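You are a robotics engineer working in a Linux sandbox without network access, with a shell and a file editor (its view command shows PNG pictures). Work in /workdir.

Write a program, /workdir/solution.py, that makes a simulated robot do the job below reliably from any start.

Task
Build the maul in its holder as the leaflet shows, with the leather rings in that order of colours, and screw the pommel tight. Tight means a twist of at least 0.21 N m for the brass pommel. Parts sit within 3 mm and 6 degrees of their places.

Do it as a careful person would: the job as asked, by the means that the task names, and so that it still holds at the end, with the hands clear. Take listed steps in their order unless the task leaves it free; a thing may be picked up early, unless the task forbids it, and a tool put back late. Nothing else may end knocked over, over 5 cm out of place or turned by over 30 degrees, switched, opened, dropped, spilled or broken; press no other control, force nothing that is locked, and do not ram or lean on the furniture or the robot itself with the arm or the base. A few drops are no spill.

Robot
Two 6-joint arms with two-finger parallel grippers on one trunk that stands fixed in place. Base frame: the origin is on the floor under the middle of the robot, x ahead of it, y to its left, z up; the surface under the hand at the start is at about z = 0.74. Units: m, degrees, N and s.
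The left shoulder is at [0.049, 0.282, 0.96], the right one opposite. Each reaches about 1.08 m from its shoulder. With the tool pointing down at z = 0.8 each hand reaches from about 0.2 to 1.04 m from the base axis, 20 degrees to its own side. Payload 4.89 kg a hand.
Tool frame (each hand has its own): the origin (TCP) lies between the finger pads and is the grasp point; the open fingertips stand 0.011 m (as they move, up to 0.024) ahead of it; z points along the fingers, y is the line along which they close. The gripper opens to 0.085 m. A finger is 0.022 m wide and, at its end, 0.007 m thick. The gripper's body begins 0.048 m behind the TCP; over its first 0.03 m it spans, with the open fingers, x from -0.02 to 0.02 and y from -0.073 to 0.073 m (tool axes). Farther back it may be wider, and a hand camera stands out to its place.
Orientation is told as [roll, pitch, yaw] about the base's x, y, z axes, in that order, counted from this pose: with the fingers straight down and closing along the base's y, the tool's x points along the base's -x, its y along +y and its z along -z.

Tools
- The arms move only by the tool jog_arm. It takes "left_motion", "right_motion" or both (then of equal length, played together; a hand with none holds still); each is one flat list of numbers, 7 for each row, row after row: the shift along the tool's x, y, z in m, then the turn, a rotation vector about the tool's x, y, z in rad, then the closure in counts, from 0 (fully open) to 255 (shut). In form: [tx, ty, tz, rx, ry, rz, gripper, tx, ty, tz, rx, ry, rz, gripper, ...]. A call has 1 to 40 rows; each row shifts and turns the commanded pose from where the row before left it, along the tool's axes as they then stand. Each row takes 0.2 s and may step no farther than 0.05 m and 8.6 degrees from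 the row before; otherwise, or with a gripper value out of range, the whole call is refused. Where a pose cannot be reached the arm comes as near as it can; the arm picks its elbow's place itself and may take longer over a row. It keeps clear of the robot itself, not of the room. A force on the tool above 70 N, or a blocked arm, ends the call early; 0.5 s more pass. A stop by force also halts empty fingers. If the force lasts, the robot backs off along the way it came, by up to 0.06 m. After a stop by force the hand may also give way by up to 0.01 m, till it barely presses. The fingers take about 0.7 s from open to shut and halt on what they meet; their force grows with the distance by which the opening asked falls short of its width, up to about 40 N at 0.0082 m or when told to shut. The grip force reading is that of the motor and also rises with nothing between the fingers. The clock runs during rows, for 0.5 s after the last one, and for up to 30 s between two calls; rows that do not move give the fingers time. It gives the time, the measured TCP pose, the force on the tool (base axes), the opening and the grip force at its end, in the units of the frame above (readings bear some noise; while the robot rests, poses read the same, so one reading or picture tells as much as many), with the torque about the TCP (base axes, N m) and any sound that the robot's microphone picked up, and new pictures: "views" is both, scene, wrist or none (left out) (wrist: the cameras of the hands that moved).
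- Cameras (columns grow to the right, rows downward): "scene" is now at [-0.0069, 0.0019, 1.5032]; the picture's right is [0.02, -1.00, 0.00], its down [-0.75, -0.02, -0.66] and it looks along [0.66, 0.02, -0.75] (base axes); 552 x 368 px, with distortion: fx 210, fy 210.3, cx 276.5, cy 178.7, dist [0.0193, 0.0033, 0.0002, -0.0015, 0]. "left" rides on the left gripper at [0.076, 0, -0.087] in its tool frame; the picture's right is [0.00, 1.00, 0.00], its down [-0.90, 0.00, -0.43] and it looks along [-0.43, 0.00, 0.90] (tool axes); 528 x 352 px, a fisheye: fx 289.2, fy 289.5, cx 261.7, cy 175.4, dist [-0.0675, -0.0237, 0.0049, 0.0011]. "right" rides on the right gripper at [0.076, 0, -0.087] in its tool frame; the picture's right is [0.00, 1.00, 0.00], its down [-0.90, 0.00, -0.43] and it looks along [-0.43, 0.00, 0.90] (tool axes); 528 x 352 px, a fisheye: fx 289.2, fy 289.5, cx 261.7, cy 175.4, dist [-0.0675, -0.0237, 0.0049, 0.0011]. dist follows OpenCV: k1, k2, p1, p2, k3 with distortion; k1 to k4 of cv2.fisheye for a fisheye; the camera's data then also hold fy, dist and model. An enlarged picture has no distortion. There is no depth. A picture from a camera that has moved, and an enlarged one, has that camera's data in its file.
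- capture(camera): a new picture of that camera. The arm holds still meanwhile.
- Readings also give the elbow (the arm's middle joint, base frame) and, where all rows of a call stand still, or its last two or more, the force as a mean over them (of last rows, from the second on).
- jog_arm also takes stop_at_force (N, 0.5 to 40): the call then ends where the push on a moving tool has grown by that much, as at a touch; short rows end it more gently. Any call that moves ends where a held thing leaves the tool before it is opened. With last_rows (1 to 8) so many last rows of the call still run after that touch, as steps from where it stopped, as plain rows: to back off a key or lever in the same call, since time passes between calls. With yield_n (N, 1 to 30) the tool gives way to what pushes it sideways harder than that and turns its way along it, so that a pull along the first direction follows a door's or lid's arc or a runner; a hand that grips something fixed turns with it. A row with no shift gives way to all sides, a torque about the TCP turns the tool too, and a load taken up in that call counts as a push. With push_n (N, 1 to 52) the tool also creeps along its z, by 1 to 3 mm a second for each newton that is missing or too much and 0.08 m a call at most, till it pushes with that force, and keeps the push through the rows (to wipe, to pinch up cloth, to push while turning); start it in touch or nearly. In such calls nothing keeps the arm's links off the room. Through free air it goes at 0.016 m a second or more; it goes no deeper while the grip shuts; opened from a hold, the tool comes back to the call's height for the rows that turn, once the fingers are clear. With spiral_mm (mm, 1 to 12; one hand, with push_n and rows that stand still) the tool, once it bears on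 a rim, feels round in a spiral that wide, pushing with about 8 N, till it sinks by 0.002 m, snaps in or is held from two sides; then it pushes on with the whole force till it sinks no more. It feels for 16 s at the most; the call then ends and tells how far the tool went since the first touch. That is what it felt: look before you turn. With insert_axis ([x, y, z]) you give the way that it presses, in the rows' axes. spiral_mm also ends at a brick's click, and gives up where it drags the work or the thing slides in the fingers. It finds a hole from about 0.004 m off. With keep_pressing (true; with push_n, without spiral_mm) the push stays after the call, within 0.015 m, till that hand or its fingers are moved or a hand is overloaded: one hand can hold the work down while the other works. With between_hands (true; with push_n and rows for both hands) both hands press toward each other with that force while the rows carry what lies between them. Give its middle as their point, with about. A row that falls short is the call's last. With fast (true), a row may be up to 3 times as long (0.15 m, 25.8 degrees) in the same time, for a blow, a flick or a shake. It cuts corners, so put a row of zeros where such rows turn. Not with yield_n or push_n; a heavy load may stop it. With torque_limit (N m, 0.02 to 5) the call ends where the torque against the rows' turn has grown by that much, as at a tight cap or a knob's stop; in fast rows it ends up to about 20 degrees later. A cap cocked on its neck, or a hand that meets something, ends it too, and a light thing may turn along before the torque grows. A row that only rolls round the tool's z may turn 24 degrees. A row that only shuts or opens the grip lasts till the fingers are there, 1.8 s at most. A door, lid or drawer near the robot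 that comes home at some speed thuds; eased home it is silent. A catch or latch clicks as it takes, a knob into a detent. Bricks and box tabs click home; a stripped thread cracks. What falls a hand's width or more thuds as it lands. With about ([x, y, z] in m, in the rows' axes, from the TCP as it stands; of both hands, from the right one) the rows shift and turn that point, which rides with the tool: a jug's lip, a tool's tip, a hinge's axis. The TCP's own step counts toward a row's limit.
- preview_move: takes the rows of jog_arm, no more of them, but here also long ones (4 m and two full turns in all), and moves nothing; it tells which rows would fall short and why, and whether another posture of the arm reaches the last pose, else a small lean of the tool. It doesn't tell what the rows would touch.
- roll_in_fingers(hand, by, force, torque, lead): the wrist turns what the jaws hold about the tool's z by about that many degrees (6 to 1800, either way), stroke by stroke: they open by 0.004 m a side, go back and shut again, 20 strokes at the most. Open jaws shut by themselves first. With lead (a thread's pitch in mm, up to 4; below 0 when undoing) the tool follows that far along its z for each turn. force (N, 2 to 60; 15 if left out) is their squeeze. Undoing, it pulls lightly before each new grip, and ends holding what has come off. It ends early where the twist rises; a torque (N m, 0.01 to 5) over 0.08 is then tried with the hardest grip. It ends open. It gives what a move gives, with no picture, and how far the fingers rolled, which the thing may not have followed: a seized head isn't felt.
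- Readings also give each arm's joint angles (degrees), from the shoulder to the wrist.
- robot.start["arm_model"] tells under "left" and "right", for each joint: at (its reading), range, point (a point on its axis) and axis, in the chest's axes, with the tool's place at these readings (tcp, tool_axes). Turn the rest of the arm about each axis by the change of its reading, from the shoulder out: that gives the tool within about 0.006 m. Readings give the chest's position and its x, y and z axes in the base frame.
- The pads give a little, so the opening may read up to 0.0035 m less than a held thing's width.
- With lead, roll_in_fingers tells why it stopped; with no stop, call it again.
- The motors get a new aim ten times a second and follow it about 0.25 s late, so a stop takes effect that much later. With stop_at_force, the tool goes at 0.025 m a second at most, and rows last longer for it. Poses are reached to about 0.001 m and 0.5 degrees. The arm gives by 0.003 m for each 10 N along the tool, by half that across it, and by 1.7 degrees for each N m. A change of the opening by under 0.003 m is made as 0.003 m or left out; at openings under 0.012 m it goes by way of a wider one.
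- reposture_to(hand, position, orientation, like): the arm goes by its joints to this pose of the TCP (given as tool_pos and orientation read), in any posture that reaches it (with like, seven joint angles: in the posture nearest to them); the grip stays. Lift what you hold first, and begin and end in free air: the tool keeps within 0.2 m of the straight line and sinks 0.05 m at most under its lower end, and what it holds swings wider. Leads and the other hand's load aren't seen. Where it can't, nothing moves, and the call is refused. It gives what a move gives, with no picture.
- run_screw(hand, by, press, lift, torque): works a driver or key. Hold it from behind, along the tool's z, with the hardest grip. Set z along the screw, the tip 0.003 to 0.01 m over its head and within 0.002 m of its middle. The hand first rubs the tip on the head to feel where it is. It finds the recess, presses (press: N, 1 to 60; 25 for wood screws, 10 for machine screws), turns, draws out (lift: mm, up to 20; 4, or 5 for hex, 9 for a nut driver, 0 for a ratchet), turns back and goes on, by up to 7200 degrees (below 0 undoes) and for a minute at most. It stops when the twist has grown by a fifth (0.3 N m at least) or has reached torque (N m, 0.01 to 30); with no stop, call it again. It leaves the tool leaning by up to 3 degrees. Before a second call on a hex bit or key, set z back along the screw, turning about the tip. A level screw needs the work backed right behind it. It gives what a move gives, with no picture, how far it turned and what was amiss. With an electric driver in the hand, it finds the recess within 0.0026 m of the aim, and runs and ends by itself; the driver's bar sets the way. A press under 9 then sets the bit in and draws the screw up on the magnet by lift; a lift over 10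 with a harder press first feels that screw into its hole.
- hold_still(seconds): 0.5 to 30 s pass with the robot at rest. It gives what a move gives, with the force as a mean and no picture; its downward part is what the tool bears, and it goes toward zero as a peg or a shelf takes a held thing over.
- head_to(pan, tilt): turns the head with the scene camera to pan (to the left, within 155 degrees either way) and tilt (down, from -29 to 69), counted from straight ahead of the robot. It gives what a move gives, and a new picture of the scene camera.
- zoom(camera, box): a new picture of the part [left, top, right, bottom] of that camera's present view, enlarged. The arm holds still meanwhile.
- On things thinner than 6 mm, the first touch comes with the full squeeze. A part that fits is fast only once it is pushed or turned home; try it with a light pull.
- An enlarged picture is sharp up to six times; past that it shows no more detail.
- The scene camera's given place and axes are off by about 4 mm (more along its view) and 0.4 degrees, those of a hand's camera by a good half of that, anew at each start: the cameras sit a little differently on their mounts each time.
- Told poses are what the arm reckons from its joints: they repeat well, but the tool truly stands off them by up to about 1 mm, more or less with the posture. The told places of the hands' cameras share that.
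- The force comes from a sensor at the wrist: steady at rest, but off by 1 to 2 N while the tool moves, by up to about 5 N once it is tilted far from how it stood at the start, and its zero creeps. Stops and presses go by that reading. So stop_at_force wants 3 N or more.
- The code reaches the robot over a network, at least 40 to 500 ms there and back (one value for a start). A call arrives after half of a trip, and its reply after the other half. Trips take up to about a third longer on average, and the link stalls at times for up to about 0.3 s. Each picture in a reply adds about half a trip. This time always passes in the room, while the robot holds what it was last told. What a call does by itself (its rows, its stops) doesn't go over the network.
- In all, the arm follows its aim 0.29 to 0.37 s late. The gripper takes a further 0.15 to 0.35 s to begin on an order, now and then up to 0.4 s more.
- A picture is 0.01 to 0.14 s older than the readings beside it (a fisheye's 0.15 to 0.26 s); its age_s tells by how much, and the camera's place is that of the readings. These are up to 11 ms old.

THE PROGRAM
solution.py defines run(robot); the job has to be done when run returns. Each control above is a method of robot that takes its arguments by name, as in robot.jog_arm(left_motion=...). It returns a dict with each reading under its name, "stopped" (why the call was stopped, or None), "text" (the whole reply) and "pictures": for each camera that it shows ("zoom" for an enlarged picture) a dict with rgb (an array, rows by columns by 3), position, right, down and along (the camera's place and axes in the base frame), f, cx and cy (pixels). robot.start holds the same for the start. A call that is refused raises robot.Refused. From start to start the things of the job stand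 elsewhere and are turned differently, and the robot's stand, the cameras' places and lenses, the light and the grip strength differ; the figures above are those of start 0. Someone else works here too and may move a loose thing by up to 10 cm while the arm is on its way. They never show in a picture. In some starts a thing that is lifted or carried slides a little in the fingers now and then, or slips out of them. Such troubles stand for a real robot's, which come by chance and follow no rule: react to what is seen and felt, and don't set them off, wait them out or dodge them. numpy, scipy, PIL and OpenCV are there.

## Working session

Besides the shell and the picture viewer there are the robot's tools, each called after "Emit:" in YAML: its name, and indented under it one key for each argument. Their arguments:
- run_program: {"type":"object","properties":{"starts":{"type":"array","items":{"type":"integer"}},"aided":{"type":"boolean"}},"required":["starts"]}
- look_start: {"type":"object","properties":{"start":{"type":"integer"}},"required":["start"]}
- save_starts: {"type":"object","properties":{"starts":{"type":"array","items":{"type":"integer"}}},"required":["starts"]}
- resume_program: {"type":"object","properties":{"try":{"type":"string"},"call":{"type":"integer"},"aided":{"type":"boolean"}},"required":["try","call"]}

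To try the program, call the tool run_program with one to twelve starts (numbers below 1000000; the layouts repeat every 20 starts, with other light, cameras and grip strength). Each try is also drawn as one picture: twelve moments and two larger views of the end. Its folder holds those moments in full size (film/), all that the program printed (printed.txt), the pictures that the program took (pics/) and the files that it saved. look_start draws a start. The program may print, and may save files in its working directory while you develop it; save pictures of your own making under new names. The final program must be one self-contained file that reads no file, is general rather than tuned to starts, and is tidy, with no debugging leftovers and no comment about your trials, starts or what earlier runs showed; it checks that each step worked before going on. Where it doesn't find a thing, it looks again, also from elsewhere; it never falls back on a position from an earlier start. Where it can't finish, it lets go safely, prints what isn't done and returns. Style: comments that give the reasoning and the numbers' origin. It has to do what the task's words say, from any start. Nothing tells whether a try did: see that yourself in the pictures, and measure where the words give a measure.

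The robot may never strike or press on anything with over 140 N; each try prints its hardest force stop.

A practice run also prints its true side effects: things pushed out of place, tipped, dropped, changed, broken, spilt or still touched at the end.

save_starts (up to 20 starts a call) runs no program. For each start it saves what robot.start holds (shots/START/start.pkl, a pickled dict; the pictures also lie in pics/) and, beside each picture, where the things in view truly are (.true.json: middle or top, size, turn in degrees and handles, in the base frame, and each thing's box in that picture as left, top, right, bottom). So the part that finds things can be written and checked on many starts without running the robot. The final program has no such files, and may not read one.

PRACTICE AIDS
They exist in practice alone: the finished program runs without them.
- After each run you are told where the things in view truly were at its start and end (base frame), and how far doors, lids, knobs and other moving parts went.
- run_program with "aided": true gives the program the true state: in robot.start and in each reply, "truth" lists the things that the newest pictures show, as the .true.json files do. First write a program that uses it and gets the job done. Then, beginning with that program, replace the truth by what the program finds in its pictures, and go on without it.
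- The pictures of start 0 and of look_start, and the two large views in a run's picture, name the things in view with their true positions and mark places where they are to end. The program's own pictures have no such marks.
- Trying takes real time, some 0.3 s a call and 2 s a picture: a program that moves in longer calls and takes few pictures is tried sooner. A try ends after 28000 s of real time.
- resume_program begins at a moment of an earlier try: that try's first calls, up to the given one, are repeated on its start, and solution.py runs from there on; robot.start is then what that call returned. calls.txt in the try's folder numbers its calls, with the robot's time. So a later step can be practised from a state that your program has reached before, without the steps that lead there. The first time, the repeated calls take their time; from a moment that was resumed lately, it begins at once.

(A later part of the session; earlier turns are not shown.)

```bash
cd /workdir; ls; wc -l src/*; cat mk.sh; cat dev/dbg.py; ls runs | tail -20
```

```text
dev
mk.sh
pics
runs
shots
solution.py
src
start0
   85 src/a_head.py
  108 src/b_shapes.py
  174 src/c_vision.py
  254 src/d_arm.py
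  120 src/e_survey.py
  153 src/f_plan.py
  485 src/g_job.py
 1379 total
#!/bin/sh
cd /workdir; cat src/[a-z]_*.py "$@" > solution.py; python3 -c "import ast;ast.parse(open('/workdir/solution.py').read())"
# ======== development only ========
import pickle, os, time, builtins, traceback
np.set_printoptions(precision=2, suppress=True, linewidth=200)
def log(*a):
    with open('log.txt','a') as f: builtins.print(*a,file=f)
def print(*a):
    builtins.print(*a); log('>>',*a)
_locate = locate; _N=[0]; _QUIET=[False]
def _name(shape):
    for k,v in SHAPE.items():
        if v is shape: return k
    return 'pads' if shape.body is None else 'other'
def overlay(view, shape, fit, hidden, place=None, axes=None):
    im=np.ascontiguousarray(view.rgb[...,::-1]).copy()
    for p,a,col in ((place,axes,(255,0,255)),(fit.place,fit.axes,(0,255,0))):
        if p is None: continue
        pts,_=edge_points(view,shape,p,a,hidden)
        for u in view.project(p+pts@a.T)[::(4 if col[0] else 1)]: cv2.circle(im,tuple(int(round(x*8)) for x in u),7,col,-1,shift=3)
    return im
def locate(view, shape, place, axes, shifts, turns=(), hidden=()):
    fit=_locate(view, shape, place, axes, shifts, turns, hidden)
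    if not _QUIET[0]:
        _N[0]+=1; n=_name(shape)
        log(f'   fit{_N[0]:03d} {n} sup {fit.support:.2f} at',fit.place*1000,'d',(fit.place-place)*1000,'rot',Rotation.from_matrix(fit.axes@axes.T).as_rotvec(degrees=True))
        cv2.imwrite(f'fit{_N[0]:03d}_{n}.jpg',overlay(view,shape,fit,hidden,place,axes),[cv2.IMWRITE_JPEG_QUALITY,85])
        v=dict(view.__dict__); v.pop('image'); v['rgb']=cv2.imencode('.png',v['rgb'])[1]
        with open('fits.pkl','ab') as f: pickle.dump((_N[0],n,v,dict(shape.__dict__),place,axes,shifts,turns,list(hidden),dict(fit.__dict__)),f)
    return fit
_sightings=sightings
def sightings(view,*a,**k):
    _QUIET[0]=True
    try: r=_sightings(view,*a,**k)
    finally: _QUIET[0]=False
    log('   seen',' '.join(f'{p.kind}({p.place[0]*1000:.0f},{p.place[1]*1000:.0f}){p.support:.2f}' for p in r))
    return r
_call=Link.call; _C=[0]
def _logged(self, tool, **kw):
    r=_call(self, tool, **kw); _C[0]+=1
    if tool not in('zoom','capture'):
        h='left' if 'left_motion' in kw or kw.get('hand')=='left' else 'right'
        extra={k:v for k,v in kw.items() if 'motion' not in k}
        known=('time_s','left','right','chest','head pan','truth')
        more=[l for l in r['text'].split('\n') if not l.startswith(known) and l!=r['stopped']]
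        log(f"#{_C[0]} {r.get('time_s')} {tool[:4]} {h[0]}",np.array(r[h+'_tool_pos'])*1000,r[h+'_orientation'],'F',r.get(h+'_mean force',r[h+'_wrist_force']),'T',r[h+'_ft_torque'],'w',r[h+'_grip_width'],r[h+'_finger_force'],extra or '',(r['stopped'] or '').split('; the commanded')[0].replace('the force on the tool changed by as much as was asked','FORCE'),more or '')
    return r
Link.call=_logged
def _wrap(cls,name):
    f=getattr(cls,name)
    def g(self,*a,**k):
        log(f'-- {name}',*[getattr(x,'name',None) or getattr(x,'kind',None) or x for x in a if isinstance(x,(str,Arm,Part))])
        return f(self,*a,**k)
    setattr(cls,name,g)
for _n in ('survey','find_holder','take','set_down','set_rod','thread','is_on_rod','run_down','tighten','retake_pommel'):
    if hasattr(Job,_n): _wrap(Job,_n)
_run=run
def run(robot):
    try: _run(robot)
    except Exception:
        log(traceback.format_exc()); raise
008_start9
009_start0
010_start0
011_start0
012_start0
013_start0
013_start1
013_start2
013_start3
014_start0
015_start1
015_start3
016_start10
016_start2
016_start4
016_start5
016_start6
016_start7
016_start8
016_start9
```

```bash
cd /workdir; cat src/a_head.py src/b_shapes.py src/c_vision.py
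```

```text
"""Build the stacked leather maul in its holder and screw the pommel tight.

The head camera finds the parts and whatever stands around them. A hand camera then measures
each part before it is gripped. The fits are close (0.4 mm a side), so each part is lined up by
comparing it with the rod, or the rod with the socket, within the same picture: errors of the
cameras' and the arms' told places cancel that way. Parts are led down to their seats, not dropped.

Lengths are in m and angles in degrees. A hand's pose is [x, y, z, yaw, tilt]; at a positive tilt
the fingers lean towards the yaw's direction and the camera hangs underneath.
"""
import functools
import itertools
from dataclasses import dataclass, replace

import cv2
import numpy as np
from scipy import ndimage
from scipy.optimize import least_squares
from scipy.spatial.transform import Rotation

# ---- The kit, measured in close-up pictures ----------------------------------------------------
TABLE = 0.74                                  # from the robot's data
PLATE_SIDE, PLATE_HEIGHT = 0.110, 0.012       # the holder's wooden plate
SOCKET_WIDTH, SOCKET_DEPTH, SOCKET_FLATS = 0.072, 0.011, 0.0368
FOOT_FLATS, FOOT_HEIGHT = 0.036, 0.0125       # the rod's hexagonal brass foot
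ROD_WIDTH, ROD_LENGTH, BORE = 0.010, 0.199, 0.0108
PITCH = 1.5                                   # mm, of the M10 thread
RING_HEIGHT = 0.011
SIZE = {                                      # width, height
    "rod": (0.0416, ROD_LENGTH), "head": (0.054, 0.062), "ferrule": (0.039, 0.012),
    "black": (0.031, RING_HEIGHT), "brown": (0.034, RING_HEIGHT), "red": (0.036, RING_HEIGHT),
    "blue": (0.037, RING_HEIGHT), "pommel": (0.032, 0.024)}
# The leaflet's steps, from the bottom up.
ORDER = ["rod", "head", "ferrule", "black", "brown", "brown", "red", "blue", "red", "brown", "brown", "black",
         "pommel"]

RINGS = ("black", "brown", "red", "blue")
ONE_WAY_UP = ("rod", "pommel")                # the others are alike at both ends
NAME = {kind: kind + " ring" * (kind in RINGS) for kind in ORDER}
# Colours as logarithms against the bare table: brightness, red over green, green over blue.
COLOUR = {"black": (-1.45, 0.03, -0.02), "brown": (-1.05, 0.46, 0.33), "red": (-1.05, 1.05, 0.08),
          "blue": (-0.85, -0.45, -0.47), "head": (0.16, 0.0, 0.03), "holder": (-1.0, -0.03, -0.05),
          "ferrule": (-0.5, 0.22, 0.75), "rod": (-0.5, 0.21, 0.72), "pommel": (-0.35, 0.17, 0.56)}

X, Y, Z = np.eye(3)


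class Trouble(Exception):
    """A step did not work out; the caller may try it again."""


def turn(axis, degrees):
    return Rotation.from_rotvec(np.radians(degrees) * np.asarray(axis, float)).as_matrix()


def unit(v):
    return v / (np.linalg.norm(v, axis=-1, keepdims=True) + 1e-12)


def span(a, b):
    """Distance of two places as seen from above."""
    return float(np.hypot(a[0] - b[0], a[1] - b[1]))


def tool_axes(yaw, tilt, roll=0.0):
    return turn(Z, yaw) @ turn(Y, -tilt) @ turn(X, roll) @ np.diag([-1.0, 1.0, -1.0])


def heading(yaw):
    return turn(Z, yaw)[:, 0]


def yaw_of(direction):
    return float(np.degrees(np.arctan2(direction[1], direction[0])))


def raised(pose, by):
    return pose + [0, 0, by, 0, 0]


def fingertip(width):
    """How far the tips stand ahead of the TCP: they swing on links of 57 mm, 11 mm ahead when open."""
    return np.sqrt(0.05715 ** 2 - (width / 2 - 0.0056) ** 2) - 0.0327


# ---- Shapes: what a thing's edges are, about the middle of its underside -------------------------
def circle(width, z, n=48):
    a = np.linspace(0, 2 * np.pi, n + 1)
    return np.stack([width / 2 * np.cos(a), width / 2 * np.sin(a), np.full(n + 1, z)], 1)


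def hexagon(flats, z):
    return circle(flats * 2 / np.sqrt(3), z, 6) @ turn(Z, 30).T


def lathe(*profile):
    return np.vstack([circle(width, z) for width, z in profile])


def block(xs, ys, zs):
    return np.array(list(itertools.product(xs, ys, zs)), float)


@dataclass
class Shape:
    body: np.ndarray = None      # points whose hull gives the outline
    lines: tuple = ()            # further edges, on its end faces
    hollow: np.ndarray = None    # points whose hull holds no usable edges
    cut: bool = False            # whether the thing goes on below the body's lowest points


def bored(kind, chamfer=0.0):
    width, height = SIZE[kind]
    face = width - 2 * chamfer
    return Shape(lathe((face, 0), (width, chamfer), (width, height - chamfer), (face, height)),
                 tuple(circle(across, z) for across in (BORE, face) for z in (0, height)))


SHAPE = {kind: bored(kind) for kind in RINGS}
SHAPE["head"] = bored("head", 0.0025)
SHAPE["ferrule"] = bored("ferrule", 0.001)
SHAPE["pommel"] = Shape(lathe((0.029, 0), (0.0317, 0.0015), (0.0317, 0.016), (0.028, 0.0205), (0.020, 0.0232),
                              (0.008, 0.024)), (circle(BORE, 0), circle(0.029, 0)))
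SHAPE["rod"] = Shape(np.vstack([hexagon(FOOT_FLATS, 0), hexagon(FOOT_FLATS, FOOT_HEIGHT)]),
                     (hexagon(FOOT_FLATS, FOOT_HEIGHT),), hollow=lathe((0.015, FOOT_HEIGHT), (0.022, ROD_LENGTH)))
SHAPE["holder"] = Shape(lathe((SOCKET_WIDTH, 0), (SOCKET_WIDTH, SOCKET_DEPTH)),      # the socket on its plate
                        (hexagon(SOCKET_FLATS, SOCKET_DEPTH),))
SHAFT = Shape(lathe((ROD_WIDTH, FOOT_HEIGHT), (ROD_WIDTH, ROD_LENGTH)), cut=True)


def rod_end(length):
    """So much of the rod's chamfered end, about the middle of its tip."""
    return Shape(lathe((0.008, 0), (0.0098, -0.001), (0.0098, -length)), (circle(0.008, 0),), cut=True)


def pad_edges(width):
    """The edges of the finger pads that a hand's own camera sees against the room (tool axes).

    A pad is 22 mm wide and 6.5 mm thick, and its corners are rounded by 5 mm.
    """
    tip, lines = fingertip(width), []
    for side in (1, -1):
        inner, outer = side * width / 2, side * (width / 2 + 0.0065)
        lines += [[[0.005, inner, tip], [-0.005, inner, tip]],
                  [[-0.011, inner, tip - 0.007], [-0.011, inner, tip - 0.030]],
                  [[0.0101, inner + side * 0.001, tip - 0.0022], [0.0101, outer - side * 0.0005, tip - 0.0022]],
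                  [[0.011, outer, tip - 0.0055], [0.011, outer, tip - 0.009]]]
    return Shape(lines=tuple(np.array(line) for line in lines))


def grip_width(kind):
    return ROD_WIDTH if kind == "rod" else SIZE[kind][0]


@dataclass(eq=False)
class Part:
    kind: str
    place: np.ndarray            # the middle of its underside
    axes: np.ndarray
    support: float = 1.0

    @property
    def upright(self):
        return self.axes[2, 2] > 0.9

    @property
    def middle(self):
        """The middle of its bulk; of the rod, that of the foot."""
        return self.place + self.axes[:, 2] * self.cylinders()[0][2] / 2

    def resting(self, spot, level=TABLE):
        """The part in the same attitude, with its middle over a spot and its lowest point at a level."""
        lowest = np.vstack(self.solids())[:, 2].min()
        return replace(self, place=self.place + [*(spot - self.middle)[:2], level - lowest])

    def cylinders(self):
        """Width, bottom and top of the cylinders that enclose it."""
        if self.kind == "holder":
            return [(PLATE_SIDE * np.sqrt(2), -PLATE_HEIGHT, 0), (SOCKET_WIDTH, 0, SOCKET_DEPTH)]
        if self.kind == "rod":
            return [(SIZE["rod"][0], 0, FOOT_HEIGHT), (ROD_WIDTH, 0, ROD_LENGTH)]
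        return [(SIZE[self.kind][0], 0, SIZE[self.kind][1])]

    def solids(self, margin=0.0):
        return [self.place + lathe((width + 2 * margin, low - margin), (width + 2 * margin, top + margin)) @ self.axes.T
                for width, low, top in self.cylinders()]

    def distance(self, points):
        x, y, z = ((points - self.place) @ self.axes).T
        return np.min([np.hypot(np.maximum(np.hypot(x, y) - width / 2, 0), z - np.clip(z, low, top))
                       for width, low, top in self.cylinders()], axis=0)


# ---- Measuring in pictures ----------------------------------------------------------------------
class View:
    """A picture with its camera; `axes` holds right, down and along as rows."""

    def __init__(self, picture):
        self.rgb, self.position = picture["rgb"], np.array(picture["position"], float)
        u, _, v = np.linalg.svd([picture["right"], picture["down"], picture["along"]])
        self.axes = u @ v
        self.focal = np.array([picture["f"], picture.get("fy", picture["f"])])
        self.centre = np.array([picture["cx"], picture["cy"]])
        self.size = np.array(self.rgb.shape[1::-1])
        self.fisheye, self.dist = picture.get("model") == "fisheye", picture.get("dist")
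        # Scaled by the bright parts, so that one threshold for edges suits any light.
        self.image = self.rgb.astype(np.float32) / np.float32(np.percentile(self.rgb, 85) + 10)

    def project(self, points):
        q = (points - self.position) @ self.axes.T
        flat = q[..., :2] / np.maximum(q[..., 2:], 1e-3)
        if self.dist is not None:
            r = np.linalg.norm(flat, axis=-1, keepdims=True) + 1e-9
            t = np.arctan(r) if self.fisheye else r
            flat = flat * t * (1 + self.dist[0] * t ** 2 + self.dist[1] * t ** 4) / r
        return self.centre + self.focal * flat

    def shows(self, pixels, margin=3):
        return np.all((pixels >= margin) & (pixels <= self.size - 1 - margin), axis=-1)

    def pixel_size(self, point):
        return float((point - self.position) @ self.axes[2] / self.focal[0])

    def across(self, point):
        """The level direction that lies across the line of sight to a point."""
        return unit(np.cross(Z, point - self.position))

    def colours(self):
        """The picture in the terms of COLOUR; most of what lies round the middle is bare table."""
        smooth = cv2.GaussianBlur(self.rgb.astype(np.float32), (0, 0), 1.0) + 4
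        pixels = smooth[::4, ::4].reshape(-1, 3)
        light = pixels.sum(1)
        white = np.median(pixels[light >= np.percentile(light, 35)], axis=0)
        return np.log(smooth / white) @ np.float32([[1 / 3, 1, 0], [1 / 3, -1, 1], [1 / 3, 0, -1]])

    def cover(self, solids, margin=0):
        """Mask of the pixels that these convex solids (each a set of points) take up."""
        mask = np.zeros(self.rgb.shape[:2], np.uint8)
        for solid in solids:
            hull = cv2.convexHull(np.clip(self.project(solid), -1e4, 1e4).round().astype(np.int32))
            cv2.fillConvexPoly(mask, hull, 1)
            if margin:
                cv2.polylines(mask, [hull], True, 1, 2 * margin)
        return mask > 0


def sample(image, pixels):
    """The image's values at these pixels; they are folded into rows, as OpenCV limits a map's sides."""
    count = pixels.size // 2
    folded = np.resize(pixels.astype(np.float32), (count // 1024 + 1, 1024, 2))
    values = cv2.remap(image, folded, None, cv2.INTER_LINEAR, borderMode=cv2.BORDER_REPLICATE)
    return values.reshape(-1, *image.shape[2:])[:count].reshape(pixels.shape[:-1] + image.shape[2:])


def edge_points(view, shape, place, axes, hidden):
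    """Points on the shape's visible edges, in its own axes, and the edges' normals in the picture."""
    lines = []
    if shape.body is not None:
        hull = cv2.convexHull(view.project(place + shape.body @ axes.T).astype(np.float32), returnPoints=False)
        lines.append(shape.body[np.append(hull, hull[0])])
    eye = (view.position - place) @ axes[:, 2]
    for line in shape.lines:       # an end face shows only from beyond that end
        if shape.body is None or (eye - line[0, 2]) * np.sign(line[0, 2] - shape.body[:, 2].mean()) > 0.005:
            lines.append(line)
    drawn = [view.project(place + line @ axes.T) for line in lines]
    lengths = [np.append(0, np.cumsum(np.linalg.norm(np.diff(d, axis=0), axis=1))) for d in drawn]
    spacing = sum(length[-1] for length in lengths) / 200
    points, normals = [], []
    for line, pixels, length in zip(lines, drawn, lengths):
        at = np.arange(spacing / 2, length[-1], spacing)
        piece = np.searchsorted(length, at) - 1
        points.append(np.stack([np.interp(at, length, line[:, k]) for k in range(3)], 1))
        normals.append(unit(pixels[piece + 1] - pixels[piece])[:, ::-1] * [1, -1])
    points, normals = np.vstack(points), np.vstack(normals)
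    pixels = view.project(place + points @ axes.T)
    keep = view.shows(pixels)
    if shape.cut:
        keep &= points[:, 2] > shape.body[:, 2].min() + 0.0005
    solids = list(hidden) + ([] if shape.hollow is None else [place + shape.hollow @ axes.T])
    column, row = pixels[keep].round().astype(int).T
    keep[keep] = ~view.cover(solids, 2)[row, column]
    return points[keep], normals[keep]


def nearest_edges(smooth, pixels, normals, reach):
    """For each pixel the clearest step in colour along its normal: how far off, and how clear (0 to 1)."""
    offsets = np.arange(-reach - 1.5, reach + 1.6, 0.5)
    beside = normals[:, None, None, ::-1] * [1, -1] * np.arange(-2, 3)[:, None]
    profile = sample(smooth, pixels[:, None, None] + normals[:, None, None] * offsets[:, None, None] + beside).mean(2)
    slope = np.linalg.norm(profile[:, 3:] - profile[:, :-3], axis=2) / 1.5
    offsets = offsets[2:-2][:slope.shape[1] - 2] + 0.25
    before, here, after = slope[:, :-2], slope[:, 1:-1], slope[:, 2:]
    peaks = (here > before) & (here >= after)
    best = np.argmax(peaks * here * np.exp(-(offsets / reach) ** 2), 1)
    before, here, after, found = (a[np.arange(len(best)), best] for a in (before, here, after, peaks))
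    between = 0.25 * (before - after) / np.minimum(before - 2 * here + after, -1e-9)
    # Grain gives slopes up to about 0.01 a pixel; a real edge has 0.04 or more.
    return offsets[best] + found * between, found * np.clip((here - 0.008) / 0.03, 0, 1)


@dataclass
class Fit:
    place: np.ndarray
    axes: np.ndarray
    support: float       # the share of the shape's visible edges that the picture bears out


def locate(view, shape, place, axes, shifts, turns=(), hidden=()):
    """Fit a shape to the edges in a picture, beginning at a guessed place and attitude.

    `shifts` and `turns` list (direction, how far the guess may be off). The first two shifts and
    the first turn are searched on a grid; then all are refined by robust least squares.
    """
    reach = np.array([r for _, r in [*shifts, *turns]], float)
    shift_axes = np.array([a for a, _ in shifts])
    turn_axes = np.array([a for a, _ in turns]).reshape(-1, 3)

    def posed(x):
        x = x * reach
        return place + x[:len(shifts)] @ shift_axes, turn(x[len(shifts):] @ turn_axes, 1) @ axes

    def drawn(x, points):
        p, a = posed(x)
        return view.project(p + points @ a.T)

    pixel = view.pixel_size(place)
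    step = max(1.5, reach[:2].max() / pixel / 22)
    blurred = cv2.GaussianBlur(view.image, (0, 0), 0.7 * step)
    slopes = [cv2.Sobel(blurred, cv2.CV_32F, *d) * np.float32(step / 8) for d in ((1, 0), (0, 1))]
    ticks = [np.linspace(-1, 1, 2 * int(np.ceil(r / pixel / step)) + 1) for r in reach[:2]]
    grid = np.array(list(itertools.product(*ticks)))
    sweep = 0
    if turns:
        lever = np.linalg.norm(np.vstack([shape.body] if shape.body is not None else shape.lines), axis=1).mean()
        sweep = min(8, int(np.radians(reach[len(shifts)]) * lever / pixel / step / 2))
    x, best = np.zeros(len(reach)), -1.0
    for share in np.arange(-sweep, sweep + 1) / max(sweep, 1):
        trial = np.zeros(len(reach))
        trial[len(shifts):len(shifts) + 1] = share
        p, a = posed(trial)
        points, normals = (v[::2] for v in edge_points(view, shape, p, a, hidden))
        if len(points) < 8:
            continue
        pixels = view.project(p + ((grid * reach[:2]) @ shift_axes[:2])[:, None] + points @ a.T)
        along = sum(sample(s, pixels) * n[:, None] for s, n in zip(slopes, normals.T))
        # The square root lets many faint edges count for more than a few strong ones of other things.
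        score = (np.sqrt(np.minimum(np.linalg.norm(along, axis=2), 0.25)) * view.shows(pixels)).mean(1)
        if score.max() > best:
            best, trial[:2] = score.max(), grid[score.argmax()]
            x = trial
    smooth = cv2.GaussianBlur(view.image, (0, 0), 0.9)
    for search in (2 * step + 2, step + 2, 3, 2.5):
        points, normals = edge_points(view, shape, *posed(x), hidden)
        if len(points) < 16:
            return Fit(place, axes, 0.0)
        pixels = drawn(x, points)
        offsets, clear = nearest_edges(smooth, pixels, normals, np.ceil(search))

        def misfit(x):
            return np.sum((drawn(x, points) - pixels) * normals, 1) - offsets

        x = least_squares(lambda x: np.append(clear * misfit(x), 2 * x), x, loss="soft_l1",
                          f_scale=max(0.5, search / 8), max_nfev=20).x
    close = np.abs(misfit(x)) < max(1.2, 0.00025 / pixel)
    return Fit(*posed(x), float(np.mean(close * (clear > 0.2))))
```

```bash
cd /workdir; cat src/d_arm.py src/e_survey.py
```

```text
# ---- An arm with its hand and camera --------------------------------------------------------------
class Link:
    """The line to the robot; it keeps the newest readings."""

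    def __init__(self, robot):
        self.robot, self.readings = robot, dict(robot.start)

    def call(self, tool, **arguments):
        try:
            reply = getattr(self.robot, tool)(**arguments)
        except self.robot.Refused as refusal:
            raise Trouble(f"{tool} was refused: {refusal}") from None
        self.readings.update(reply)
        return reply

    def zoom(self, name, camera, points, least):
        """An enlarged picture round the points; `least` is the width in pixels of the sharpest one."""
        pixels = camera.project(np.asarray(points))
        half = np.minimum(np.maximum(np.ptp(pixels, axis=0), least) / 2, camera.size / 2)
        middle = np.clip((pixels.min(0) + pixels.max(0)) / 2, half, camera.size - half)
        box = [int(round(v)) for v in (*(middle - half), *(middle + half))]
        return View(self.call("zoom", camera=name, box=box)["pictures"]["zoom"])


def stations(poses, step):
    """Poses along straight lines, no farther apart than `step` and 8 degrees (a row may turn 8.6)."""
    for a, b in zip(poses, poses[1:]):
        n = max(1, int(np.ceil(max(np.linalg.norm((b - a)[:3]) / step, np.linalg.norm((b - a)[3:]) / 8))))
        yield from (a + (b - a) * k / n for k in range(1, n + 1))


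class Arm:
    def __init__(self, link, name):
        self.link, self.name, self.side = link, name, 1 if name == "left" else -1
        self.closure, self.aim, self.aim_axes = 0, self.position, self.axes
        self.load = None                          # the part in the fingers, in the tool's axes
        self.camera = View(link.readings["pictures"][name])
        self.mount = (self.camera.position - self.position) @ self.axes, self.camera.axes @ self.axes
        self.camera_error = np.zeros(3)           # in the camera's own axes
        model = link.readings["arm_model"][name]
        chest, chest_axes = np.array(link.readings["chest position"]), np.array(link.readings["chest axes"])
        self.real = [k for k, axis in enumerate(model["axis"]) if any(axis)]    # one entry is a blank
        self.rest, self.limits = (np.array(model[key])[self.real] for key in ("at", "range"))
        self.pivots = chest + np.array(model["point"])[self.real] @ chest_axes
        self.hinges = unit(np.array(model["axis"])[self.real] @ chest_axes)
        self.rest_tool, self.rest_yaw = (self.position, self.axes), self.reading("orientation")[2]

    def reading(self, key):
        return np.array(self.link.readings[f"{self.name}_{key}"], float)

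    @property
    def position(self):
        return self.reading("tool_pos")

    @property
    def axes(self):
        roll, pitch, yaw = self.reading("orientation")
        return tool_axes(yaw, -pitch, roll)

    @property
    def pose(self):
        _, pitch, yaw = self.reading("orientation")
        return np.array([*self.position, yaw + 360 * round((self.wound(self.joints) - yaw) / 360), -pitch])

    def wound(self, joints):
        """Roughly the hand's yaw, counted on past half a turn, so that the joints unwind the right way."""
        return self.rest_yaw + (joints - self.rest) @ self.hinges[:, 2]

    def is_at(self, pose):
        return np.all(np.abs(self.pose - pose) < [0.005, 0.005, 0.005, 1, 1])

    @property
    def wrist(self):
        """The last joint's angle, counted about the tool's z; the two arms count it opposite ways."""
        return self.joints[5] * np.sign(self.hinges[5] @ self.rest_tool[1][:, 2])

    @property
    def opening(self):
        return float(self.reading("grip_width"))

    @property
    def twist(self):
        """The torque with which the hand turns about its z."""
        return float(-self.reading("ft_torque") @ self.axes[:, 2])

    @property
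    def joints(self):
        return self.reading("joint angles")[self.real]

    @property
    def carried(self):
        return Part(self.load.kind, self.position + self.axes @ self.load.place, self.axes @ self.load.axes)

    def note_load(self, part):
        self.load = Part(part.kind, (part.place - self.position) @ self.axes, self.axes.T @ part.axes)

    def holds(self):
        """Whether the fingers still stand as far apart as their load is wide (the pads give by 3.5 mm)."""
        return self.load is not None and -0.0045 < self.opening - grip_width(self.load.kind) < 0.002

    def pose_for(self, place, yaw):
        """The pose that holds the load upright at a place."""
        up = self.load.axes[:, 2]
        tilt = np.degrees(np.arctan2(-up[0], -up[2]))
        return np.array([*(place - tool_axes(yaw, tilt) @ self.load.place), yaw, tilt])

    def free_length(self):
        """How far the rod may stand up through the load before it meets the gripper's body or the box on it."""
        lengths = np.arange(0, 0.25, 0.001)
        x, _, z = (self.load.place + lengths[:, None] * self.load.axes[:, 2]).T
        meets = (z < -0.045) & (x > -0.028) | (z < -0.081) & (x > -0.06)
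        return lengths[np.argmax(meets)] if meets.any() else np.inf

    def chain(self, joints):
        """The joints' pivots and axes and the tool's place and axes, for these joint angles."""
        steps = Rotation.from_rotvec(np.radians(joints - self.rest)[:, None] * self.hinges).as_matrix()
        turned, moved, pivots, hinges = np.eye(3), np.zeros(3), [], []
        for pivot, hinge, step in zip(self.pivots, self.hinges, steps):
            pivots.append(turned @ pivot + moved)
            hinges.append(turned @ hinge)
            turned, moved = turned @ step, moved + turned @ (pivot - step @ pivot)
        return np.array(pivots), np.array(hinges), turned @ self.rest_tool[0] + moved, turned @ self.rest_tool[1]

    def solve(self, pose, joints):
        """Joint angles for a pose, by Newton steps from the given ones; None if it is out of easy reach."""
        goal, behind = tool_axes(*pose[3:]), pose[3] - self.wound(joints)
        if abs(behind) > 60:
            joints = joints + np.eye(6)[5] * behind * self.hinges[5, 2]
        for _ in range(25):
            pivots, hinges, position, axes = self.chain(joints)
            error = np.append(pose[:3] - position, Rotation.from_matrix(goal @ axes.T).as_rotvec())
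            if np.abs(error).max() < 5e-4:
                # Keep off the stops, a stretched elbow and a straight wrist: the arm loses its way there.
                inside = np.all((joints > self.limits[:, 0] + 6) & (joints < self.limits[:, 1] - 6))
                return joints if inside and joints[2] > 14 and 20 < joints[4] < 160 else None
            jacobian = np.hstack([np.cross(hinges, position - pivots), hinges]).T
            step = np.degrees(np.linalg.solve(jacobian.T @ jacobian + 1e-5 * np.eye(6), jacobian.T @ error))
            joints = joints + step * min(1, 25 / np.abs(step).max())
        return None

    def spheres(self, joints, opening):
        """Middles and radii of spheres that enclose the forearm, the hand and its load."""
        pivots, _, position, axes = self.chain(joints)
        tip, half = fingertip(opening), opening / 2
        finger = [(0.005, half + 0.003, tip - 0.006, 0.007), (-0.005, half + 0.003, tip - 0.006, 0.007),
                  (0, half + 0.006, tip - 0.02, 0.012), (0, half + 0.013, tip - 0.045, 0.018), (0, 0.046, -0.068, 0.026)]
        hand = np.array([*finger, *[(x, -y, z, r) for x, y, z, r in finger],
                         (0, 0, -0.07, 0.025), (0, 0, -0.115, 0.04), (0, 0, -0.165, 0.042),    # body
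                         (-0.038, 0, -0.101, 0.026), (0.08, 0, -0.099, 0.026),                  # box, camera
                         (0, 0, -0.242, 0.062)])                                                # wrist
        if self.load:
            width, height = SIZE[self.load.kind]
            hand = np.vstack([hand, *[[*(self.load.place + self.load.axes[:, 2] * z), width / 2 if z < 0.07 else 0.01]
                                      for z in np.arange(min(width, height) / 2, height, 0.03)]])
        links = np.vstack([np.linspace(pivots[4], pivots[3], 3), np.linspace(pivots[3], pivots[2], 6)[1:]])
        return np.vstack([position + hand[:, :3] @ axes.T, links]), np.append(hand[:, 3], [0.06] * len(links))

    def distance(self, spheres):
        """How far spheres keep from this arm, less 10 mm for the error of the two arms' models."""
        middles, radii = self.spheres(self.joints, self.opening)
        return np.min(np.linalg.norm(spheres[0][:, None] - middles, axis=2) - spheres[1][:, None] - radii) - 0.01

    def jog(self, rows, opening=None, **options):
        """Play rows of shifts and turns, after bringing the fingers to an opening if one is given.

        A still row at the end lets the arm come to rest for a picture. Gives the reason of a stop.
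        """
        if opening is not None:
            self.closure = int(np.clip(round(255 * (1 - opening / 0.085)), 0, 255))
            rows = [np.zeros(6), np.zeros(6), *rows]
        rows = [[*row, self.closure] for row in [*rows, np.zeros(6)]]
        for first in range(0, len(rows), 40):
            motion = [float(v) for row in rows[first:first + 40] for v in row]
            reply = self.link.call("jog_arm", **{f"{self.name}_motion": motion}, **options)
            if reply["stopped"]:
                break
        # Rows count from the commanded pose, which is not told. It is tracked and drawn part of the
        # way towards the readings, which scatter round it by 0.3 mm and 0.2 degrees from move to
        # move; after the arm has been stopped or turned aside it is set to them.
        off = self.position - self.aim
        self.aim = self.aim + off * (1.0 if reply["stopped"] or np.linalg.norm(off) > 0.0015 else 0.4)
        off = Rotation.from_matrix(self.aim_axes.T @ self.axes).as_rotvec(degrees=True)
        self.aim_axes = self.aim_axes @ turn(off, 1.0 if np.linalg.norm(off) > 0.7 else 0.25)
        return reply["stopped"]

    def follow(self, poses, opening=None):
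        """Move through the poses along straight lines, and make sure that the last was reached."""
        rows = []
        for pose in stations([self.pose, *poses], 0.03 if self.load else 0.04):
            axes = tool_axes(*pose[3:])
            rows.append([*(pose[:3] - self.aim) @ self.aim_axes,
                         *Rotation.from_matrix(self.aim_axes.T @ axes).as_rotvec()])
            self.aim, self.aim_axes = pose[:3], axes
        stopped = self.jog(rows, opening)
        if stopped or np.linalg.norm(self.position - poses[-1][:3]) > 0.005:
            raise Trouble(f"the {self.name} arm fell short: {stopped or 'out of reach'}")

    def feel(self, legs, force=5.0):
        """Move straight from goal to goal, each (place, length of a row), until something is touched.

        The arm stops 0.3 s late, so rows of about 1 mm are used where a touch is to be expected.
        """
        rows = []
        for goal, step in legs:
            way, self.aim = goal - self.aim, goal
            n = max(1, int(np.ceil(np.linalg.norm(way) / step)))
            rows += [[*way @ self.aim_axes / n, 0, 0, 0]] * n
        return self.jog(rows, stop_at_force=force)

    def roll(self, degrees, pitch=0.0, **options):
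        """Turn about the tool's z, following a thread of this pitch (mm); such a row may turn 24 degrees."""
        n, sink = int(abs(degrees) / 23) + 1, pitch / 1000 * degrees / 360
        self.aim, self.aim_axes = self.aim + self.aim_axes[:, 2] * sink, self.aim_axes @ turn(Z, degrees)
        return self.jog([[0, 0, sink / n, 0, 0, np.radians(degrees / n)]] * n, **options)

    def look(self, points):
        """An enlarged picture of these points by the hand's camera, with its place corrected."""
        self.camera.position = self.position + self.axes @ self.mount[0]
        self.camera.axes = self.mount[1] @ self.axes.T
        view = self.link.zoom(self.name, self.camera, points, 88)      # 528 / 6: sharp up to six times
        view.position = view.position + self.camera_error @ view.axes
        return view

    def fingers(self):
        """The two fingers, pads and links, as solids that hide things in a picture."""
        width, tip = self.opening, fingertip(self.opening)
        solids = []
        for side in (1, -1):
            inner = side * width / 2
            solids += [block((-0.012, 0.012), (inner, inner + side * 0.008), (tip + 0.001, tip - 0.04)),
                       block((-0.009, 0.009), (inner, inner + side * 0.015), (tip - 0.005, tip - 0.04)),
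                       block((-0.018, 0.018), (inner, inner + side * 0.035), (tip - 0.036, -0.09))]
        return [self.position + solid @ self.axes.T for solid in solids]

    def calibrate(self):
        """Find the camera's true place from where it sees the finger pads, until two openings agree on it."""
        agreed = False
        for width in (0.03, 0.055, 0.04, 0.065, 0.02, 0.045):      # a narrow one first: it is fitted more surely
            self.jog([], width)
            corners = block((-0.02, 0.02), (-width / 2 - 0.014, width / 2 + 0.014), (-0.012, 0.03))
            view = self.look(self.position + corners @ self.axes.T)
            sight, level = unit(self.position + self.axes[:, 2] * 0.015 - view.position), self.axes[:, 1]
            fit = max((locate(view, pad_edges(self.opening), self.position + sight * depth, self.axes,
                              [(level, 0.008), (np.cross(sight, level), 0.008), (sight, 0.008)], [(sight, 0.3)])
                       for depth in (0, -0.005, 0.005)), key=lambda fit: fit.support)
            if fit.support > 0.75:
                error = view.axes @ (self.position - fit.place)
                if agreed and np.linalg.norm(error) < 0.0012:
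                    self.camera_error = self.camera_error + error / 2
                    return
                self.camera_error, agreed = self.camera_error + error, True
        print(f"The {self.name} camera did not make out its fingers well; its measures may be a little off.")


# ---- Finding the parts and what stands round them -------------------------------------------------
def likeness(colours, kind):
    """1 for the kind's own colour, 0 for others. Brightness counts less, as it depends on the shade."""
    return np.exp(-np.sum(((colours - np.float32(COLOUR[kind])) / np.float32([0.7, 0.25, 0.28])) ** 2, -1))


def top_face(kind):
    """Points on the face that looks up, halfway between its bore and its rim."""
    width, height = {"rod": (0.026, FOOT_HEIGHT), "holder": (0.057, SOCKET_DEPTH), "pommel": (0.018, 0.02)}.get(
        kind) or (0.66 * SIZE[kind][0], SIZE[kind][1])
    return circle(width, height, 12)[1:]


def fitted(view, part, reach, hidden=()):
    """The part as the picture shows it, having shifted and turned on the surface that it rests on."""
    turns = [(Z, 8)] if abs(part.axes[2, 2]) < 0.9 else [(Z, 30)] if part.kind in ("rod", "holder") else []
    fit = locate(view, SHAPE[part.kind], part.place, part.axes, [(X, reach), (Y, reach)], turns, hidden)
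    if part.kind == "rod":       # the foot alone is much like the ferrule; the shaft tells them apart
        shaft = locate(view, SHAFT, fit.place, fit.axes, [(X, 0.003), (Y, 0.003)], turns * (not part.upright), hidden)
        fit.axes, fit.support = shaft.axes, (fit.support + shaft.support) / 2
    return Part(part.kind, fit.place, fit.axes, fit.support)


def ways_to_lie(part):
    """How a part may have come to rest here: on an end or on its side, on the table or on something low."""
    # A lying rod rests on its foot and its tip, and so slopes by 4 degrees.
    side = turn(Y, 94 if part.kind == "rod" else 90)
    attitudes = [np.eye(3)] + [turn(Y, 180)] * (part.kind == "pommel")
    attitudes += [turn(Z, yaw) @ side for yaw in range(0, 360 if part.kind in ONE_WAY_UP else 180, 15)]
    return [replace(part, axes=axes).resting(part.middle, level)
            for axes in attitudes for level in (TABLE, TABLE + PLATE_HEIGHT)]


def peaks(score, least):
    """Flat indices of a map's eight highest peaks above a level; they lie at least five cells apart."""
    found = np.flatnonzero((score == ndimage.maximum_filter(score, 9)) & (score > least))
    return found[np.argsort(-score.ravel()[found])][:8]


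def sightings(view, kinds, area):
    """Upright parts of these kinds within an area (x from, to, y from, to): by colour, then by outline."""
    colours, found = view.colours(), []
    xs, ys = np.arange(*area[:2], 0.003), np.arange(*area[2:], 0.003)
    for kind in kinds:
        level = TABLE + PLATE_HEIGHT * (kind == "holder")
        grid, face = block(xs, ys, [level]), top_face(kind)
        middle = face.mean(0)
        alike = likeness(colours, kind)
        score = sample(alike, view.project(grid[:, None] + face)).mean(1)
        if kind == "head":       # as pale as the table, so it is told by its dark bore
            bright = sample(colours[..., 0].copy(), view.project(grid[:, None] + np.vstack([middle, face[::3]])))
            score *= np.clip(bright[:, 1:].min(1) - bright[:, 0], 0, 1)
        else:                    # the colour must end at the rim
            score -= 0.7 * sample(alike, view.project(grid[:, None] + middle + 2.2 * (face - middle))).mean(1)
        score = (score * view.shows(view.project(grid + middle))).reshape(len(xs), len(ys))
        found += [fitted(view, Part(kind, grid[peak], np.eye(3)), 0.007) for peak in peaks(score, 0.25)]
    # A whole part bears out 0.8 or more; most drawings and other kits' things stay under 0.65.
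    return [part for part in found if part.support > 0.65]


def novelties(view, before, known, area):
    """Spots on the table with edges that an earlier picture lacks, the known things aside; the clearest first."""
    def edges(image):
        smooth = cv2.GaussianBlur(image, (0, 0), 0.8)
        return np.linalg.norm(np.dstack([cv2.Sobel(smooth, cv2.CV_32F, *d) / 8 for d in ((1, 0), (0, 1))]), axis=2)

    # The margins allow for grain, and the root for pale parts on the pale table.
    new = np.sqrt(np.maximum(edges(view.image) - 1.3 * ndimage.maximum_filter(edges(before.image), 3) - 0.004, 0))
    new[view.cover([solid for thing in known for solid in thing.solids(0.004)], 2)] = 0
    xs, ys = np.arange(*area[:2], 0.005), np.arange(*area[2:], 0.005)
    grid = block(xs, ys, [TABLE + 0.018])
    score = ndimage.gaussian_filter(sample(new, view.project(grid)).reshape(len(xs), len(ys)), 3)
    return grid[peaks(score, 0.3 * score.max())]


def best_sightings(seen, wanted):
    """The clearest sightings, no more of a kind than are wanted and only one to a place."""
    wanted, parts = list(wanted), []
    for part in sorted(seen, key=lambda part: -part.support):
        if part.kind in wanted and all(span(part.place, other.place) > 0.025 for other in parts):
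            wanted.remove(part.kind)
            parts.append(part)
    return parts


def clutter(view, known):
    """Mask of what is neither bare table nor one of the known things.

    A leaflet is as pale as the table but is covered in print, so marks that lie near
    each other are merged; thin lines that are left over, like the table's edge, are no obstacle.
    """
    colours, grey = view.colours(), np.log(view.rgb.astype(np.float32).mean(2) + 20)
    fine = cv2.GaussianBlur(grey, (0, 0), 1.6) - cv2.GaussianBlur(grey, (0, 0), 0.6)
    lines = fine > 3.8 * np.median(np.abs(fine))         # darker than their sides by more than the grain
    marks = lines | (np.hypot(colours[..., 1], colours[..., 2]) > 0.22) | (colours[..., 0] < -1.2)
    marks &= ~view.cover([solid for thing in known for solid in thing.solids(0.003)], 2)
    pixel = view.pixel_size(np.array([0.75, 0, TABLE]))

    def oval(width, height):
        return cv2.getStructuringElement(cv2.MORPH_ELLIPSE, (int(width / pixel) | 1, int(height / pixel) | 1))

    merged = ndimage.binary_fill_holes(cv2.morphologyEx(marks.astype(np.uint8), cv2.MORPH_CLOSE, oval(0.08, 0.025)))
    return cv2.morphologyEx(merged.astype(np.uint8), cv2.MORPH_OPEN, oval(0.018, 0.018))


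CELL, MAP_CORNER, MAP_CELLS = 0.008, np.array([0.28, -0.64, TABLE]), (105, 161, 55)


def room_map(view, mask):
    """For each cell over the bench, the distance to anything that may stand there.

    One picture gives no depth, but what stands on the table reaches no higher than its patch in
    the picture does, and nothing on this bench is taller than a leaflet (0.27 m).
    """
    cells = MAP_CORNER + CELL * np.moveaxis(np.indices(MAP_CELLS), 0, -1)
    covered = sample(mask.astype(np.float32), view.project(cells)) > 0.5
    taken = np.logical_and.accumulate(covered, axis=2) & (cells[..., 2] < TABLE + 0.27)
    return (ndimage.distance_transform_edt(~taken) - ndimage.distance_transform_edt(taken)) * CELL
```

```bash
cd /workdir; cat src/f_plan.py
```

```text
# ---- Planning: which hand takes a part, and how it gets there ---------------------------------------
# Upright, the gripper's body meets the rod's tip 68 mm above the part. From this tilt on the rod
# passes beside the whole hand, so that the part can be led right down.
LEAN = 36.0
QUARTER = 45.0          # a fallen part is gripped at minus this tilt and set down at plus it
HOVER = 0.085           # a part is measured from this far above its grip, clear of the tallest loose one
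LIFT = 0.04             # parts are carried this low where there is room, so that a slip does no harm
SURE = 0.72             # a sighting with more support than this is a part, and not a guess


def spread(kind):
    """The opening with which the fingers come down round a part."""
    return grip_width(kind) + (0.03 if kind == "rod" else 0.014)


def grip_pose(part, yaw, tilt):
    """The pose for gripping a part, with the pads as far down it as they can go without touching the table."""
    axes, tip = tool_axes(yaw, tilt), fingertip(grip_width(part.kind))
    if not part.upright:
        # Tilted, a pad's corner hangs 8 mm lower than its end, so the pads go only just past the middle.
        middle = part.place + part.axes[:, 2] * 0.06 if part.kind == "rod" else part.middle     # where it balances
        past = 0.008 if part.kind in ("rod", "head") or not tilt else 0.003
        return np.array([*(middle + axes[:, 2] * (past - tip)), yaw, tilt])
    low = {"rod": ROD_LENGTH - 0.06, "head": 0.03, "pommel": 0.004}.get(part.kind, 0.002)
    corner = np.array([0.011 * (tilt > 0), 0, tip])
    # A tilted pad covers most of the part's height where the part's axis passes just ahead of its lowest corner.
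    ahead = 0.0 if not tilt else 0.002 if tilt >= LEAN else 0.004
    return np.array([*(part.place + Z * low - heading(yaw) * ahead - axes @ corner), yaw, tilt])


def grip_yaws(part):
    """A standing part can be gripped from any side; a lying one with the hand heading for its top end."""
    if abs(part.axes[2, 2]) > 0.9:
        return np.arange(-120.0, 121.0, 15.0)
    return yaw_of(part.axes[:, 2]) + np.arange(-360, 361, 360 if part.kind in ONE_WAY_UP else 180)


def station_yaw(arm):
    """At the holder each hand comes from its own side, so that the two cameras look at right angles."""
    return -45.0 * arm.side


def park_pose(arm):
    """High and to the side, where the head camera sees past the arm."""
    return np.array([0.52, 0.44 * arm.side, 1.12, 0.0, 0.0])


class Bench:
    """What is known to stand on the bench."""

    def __init__(self):
        self.holder, self.loose, self.built, self.room = None, [], [], None

    def seat(self, step):
        """Where the underside of the part of this step belongs."""
        below = FOOT_HEIGHT * (step > 0) + sum(SIZE[kind][1] for kind in ORDER[1:step])
        return self.holder.place + Z * below

    def clearance(self, spheres, but=None):
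        """Distance of spheres from the known things, and from the room that unknown things may take up."""
        middles, radii = spheres
        known = min(np.min(thing.distance(middles) - radii)
                    for thing in [self.holder, *self.built, *self.loose] if thing is not but)
        unknown = ndimage.map_coordinates(self.room, ((middles - MAP_CORNER) / CELL).T, order=1, cval=1.0)
        return np.array([known, np.min(unknown - radii)])

    def ease(self, arm, pose, opening, but=None):
        """How much room a hand has to come down to a pose, up to what it needs; -inf if it cannot."""
        joints = arm.solve(pose, arm.joints)
        if joints is None or arm.solve(raised(pose, HOVER), joints) is None:
            return -np.inf
        known, unknown = self.clearance(arm.spheres(joints, opening), but)
        # The map of unknown things errs on the safe side, so it weighs less than the known ones.
        return 3 * min(known, 0.012) + min(unknown, 0.015) if unknown > -0.035 else -np.inf

    def grips(self, arms, kind, tilts, tried):
        """Ways to grip a loose part of this kind, the best first: (arm, part, pose).

        `tilts` gives each tilt with what it is worth, in terms of ease. Grips like those `tried` rank lower.
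        """
        ways = []
        for part, arm in itertools.product([part for part in self.loose if part.kind == kind], arms):
            merit = 0.1 * part.upright + min(part.support, SURE) - 0.01 * abs(part.place[1] - 0.3 * arm.side)
            for (tilt, worth), yaw in itertools.product(tilts if part.upright else [(-QUARTER, 0.02), (0.0, 0.0)],
                                                        grip_yaws(part)):
                pose = grip_pose(part, yaw, tilt)
                again = sum(span(pose, old) < 0.02 and np.abs(pose - old)[3:].max() < 20 for old in tried)
                score = self.ease(arm, pose, spread(kind), part) - abs(yaw - station_yaw(arm)) / 30000
                if score > -np.inf:
                    ways.append((score + merit + worth - 0.008 * again, arm, part, pose))
        return [way[1:] for way in sorted(ways, key=lambda way: -way[0])]

    def free_poses(self, arm, tilt):
        """Poses for setting the load down at this tilt, with room to grip it again; the best first."""
        ways = []
        for spot, yaw in itertools.product(block(np.arange(0.36, 0.75, 0.06), np.arange(-0.3, 0.31, 0.06), [0]),
                                           np.arange(-120.0, 121.0, 30.0)):
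            axes = tool_axes(yaw, tilt)
            part = Part(arm.load.kind, np.zeros(3), axes @ arm.load.axes).resting(spot)
            pose = np.array([*(part.place - axes @ arm.load.place), yaw, tilt])
            ease = min(self.ease(arm, at, spread(part.kind) + 0.02) for at in (pose, grip_pose(part, yaw, -QUARTER)))
            ways.append((ease - 0.01 * span(spot, arm.position) - abs(yaw - arm.pose[3]) / 60000, pose))
        return [pose for score, pose in sorted(ways, key=lambda way: -way[0]) if score > 0]

    def route(self, arm, goal, other, opening):
        """Poses that lead to the goal, straight or round the holder at some height; None if no way is free."""
        start, goal = tuple(arm.pose), tuple(goal)

        def clearance(joints):
            spheres = arm.spheres(joints, opening)
            return np.minimum(self.clearance(spheres), [other.distance(spheres) if other else 1.0, 1.0])

        last = arm.solve(np.array(goal), arm.joints)
        if last is None or clearance(last)[0] < -0.005:
            return None
        # Nowhere may the hand come much nearer to things than it has to at its ends.
        least = np.min([clearance(arm.joints), clearance(last), [0.01, 0.0]], axis=0) - [0.003, 0.01]

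        @functools.cache
        def toll(a, b):
            """What a leg costs, as a length, for passing within 25 mm of things."""
            joints, total = arm.joints, 0.0
            for pose in stations(np.array([a, b]), 0.02) if a != b else ():
                joints = arm.solve(pose, joints)
                if joints is None or np.any((free := clearance(joints)) < least):
                    return np.inf
                total += np.maximum(0.025 - free, 0) @ [6, 2]
            return total

        def length(route):
            """With a load, a stretch counts for more the higher it is carried."""
            way = np.array(route)
            steps, height = np.diff(way[:, :3], axis=0), (way[1:, 2] + way[:-1, 2]) / 2 - TABLE
            return np.sum(np.linalg.norm(steps, axis=1) + 10 * bool(arm.load) * height * np.hypot(*steps.T[:2]))

        corners = [start, goal] + [self.holder.place + heading(a) * r for r in (0.12, 0.22) for a in range(0, 360, 45)]
        routes = [(start, goal)] + [
            (start, (*start[:2], low, *start[3:]), (*corner[:2], low, *goal[3:]), (*corner[:2], high, *goal[3:]),
             (*goal[:2], high, *goal[3:]), goal)
            for corner in corners for low in (start[2], *np.arange(0.84, 1.15, 0.05))
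            for high in np.arange(goal[2], 1.16, 0.05)]
        best, lowest = None, np.inf
        for rank, route in enumerate(sorted(routes, key=length)):
            cost = length(route)
            if cost >= lowest or best and rank > 120:
                break
            for a, b in zip(route, route[1:]):
                cost += toll(a, b) if cost < lowest else 0
            if cost < lowest:
                best, lowest = route, cost
        return best and [np.array(b) for a, b in zip(best, best[1:]) if a != b or b is goal]
```

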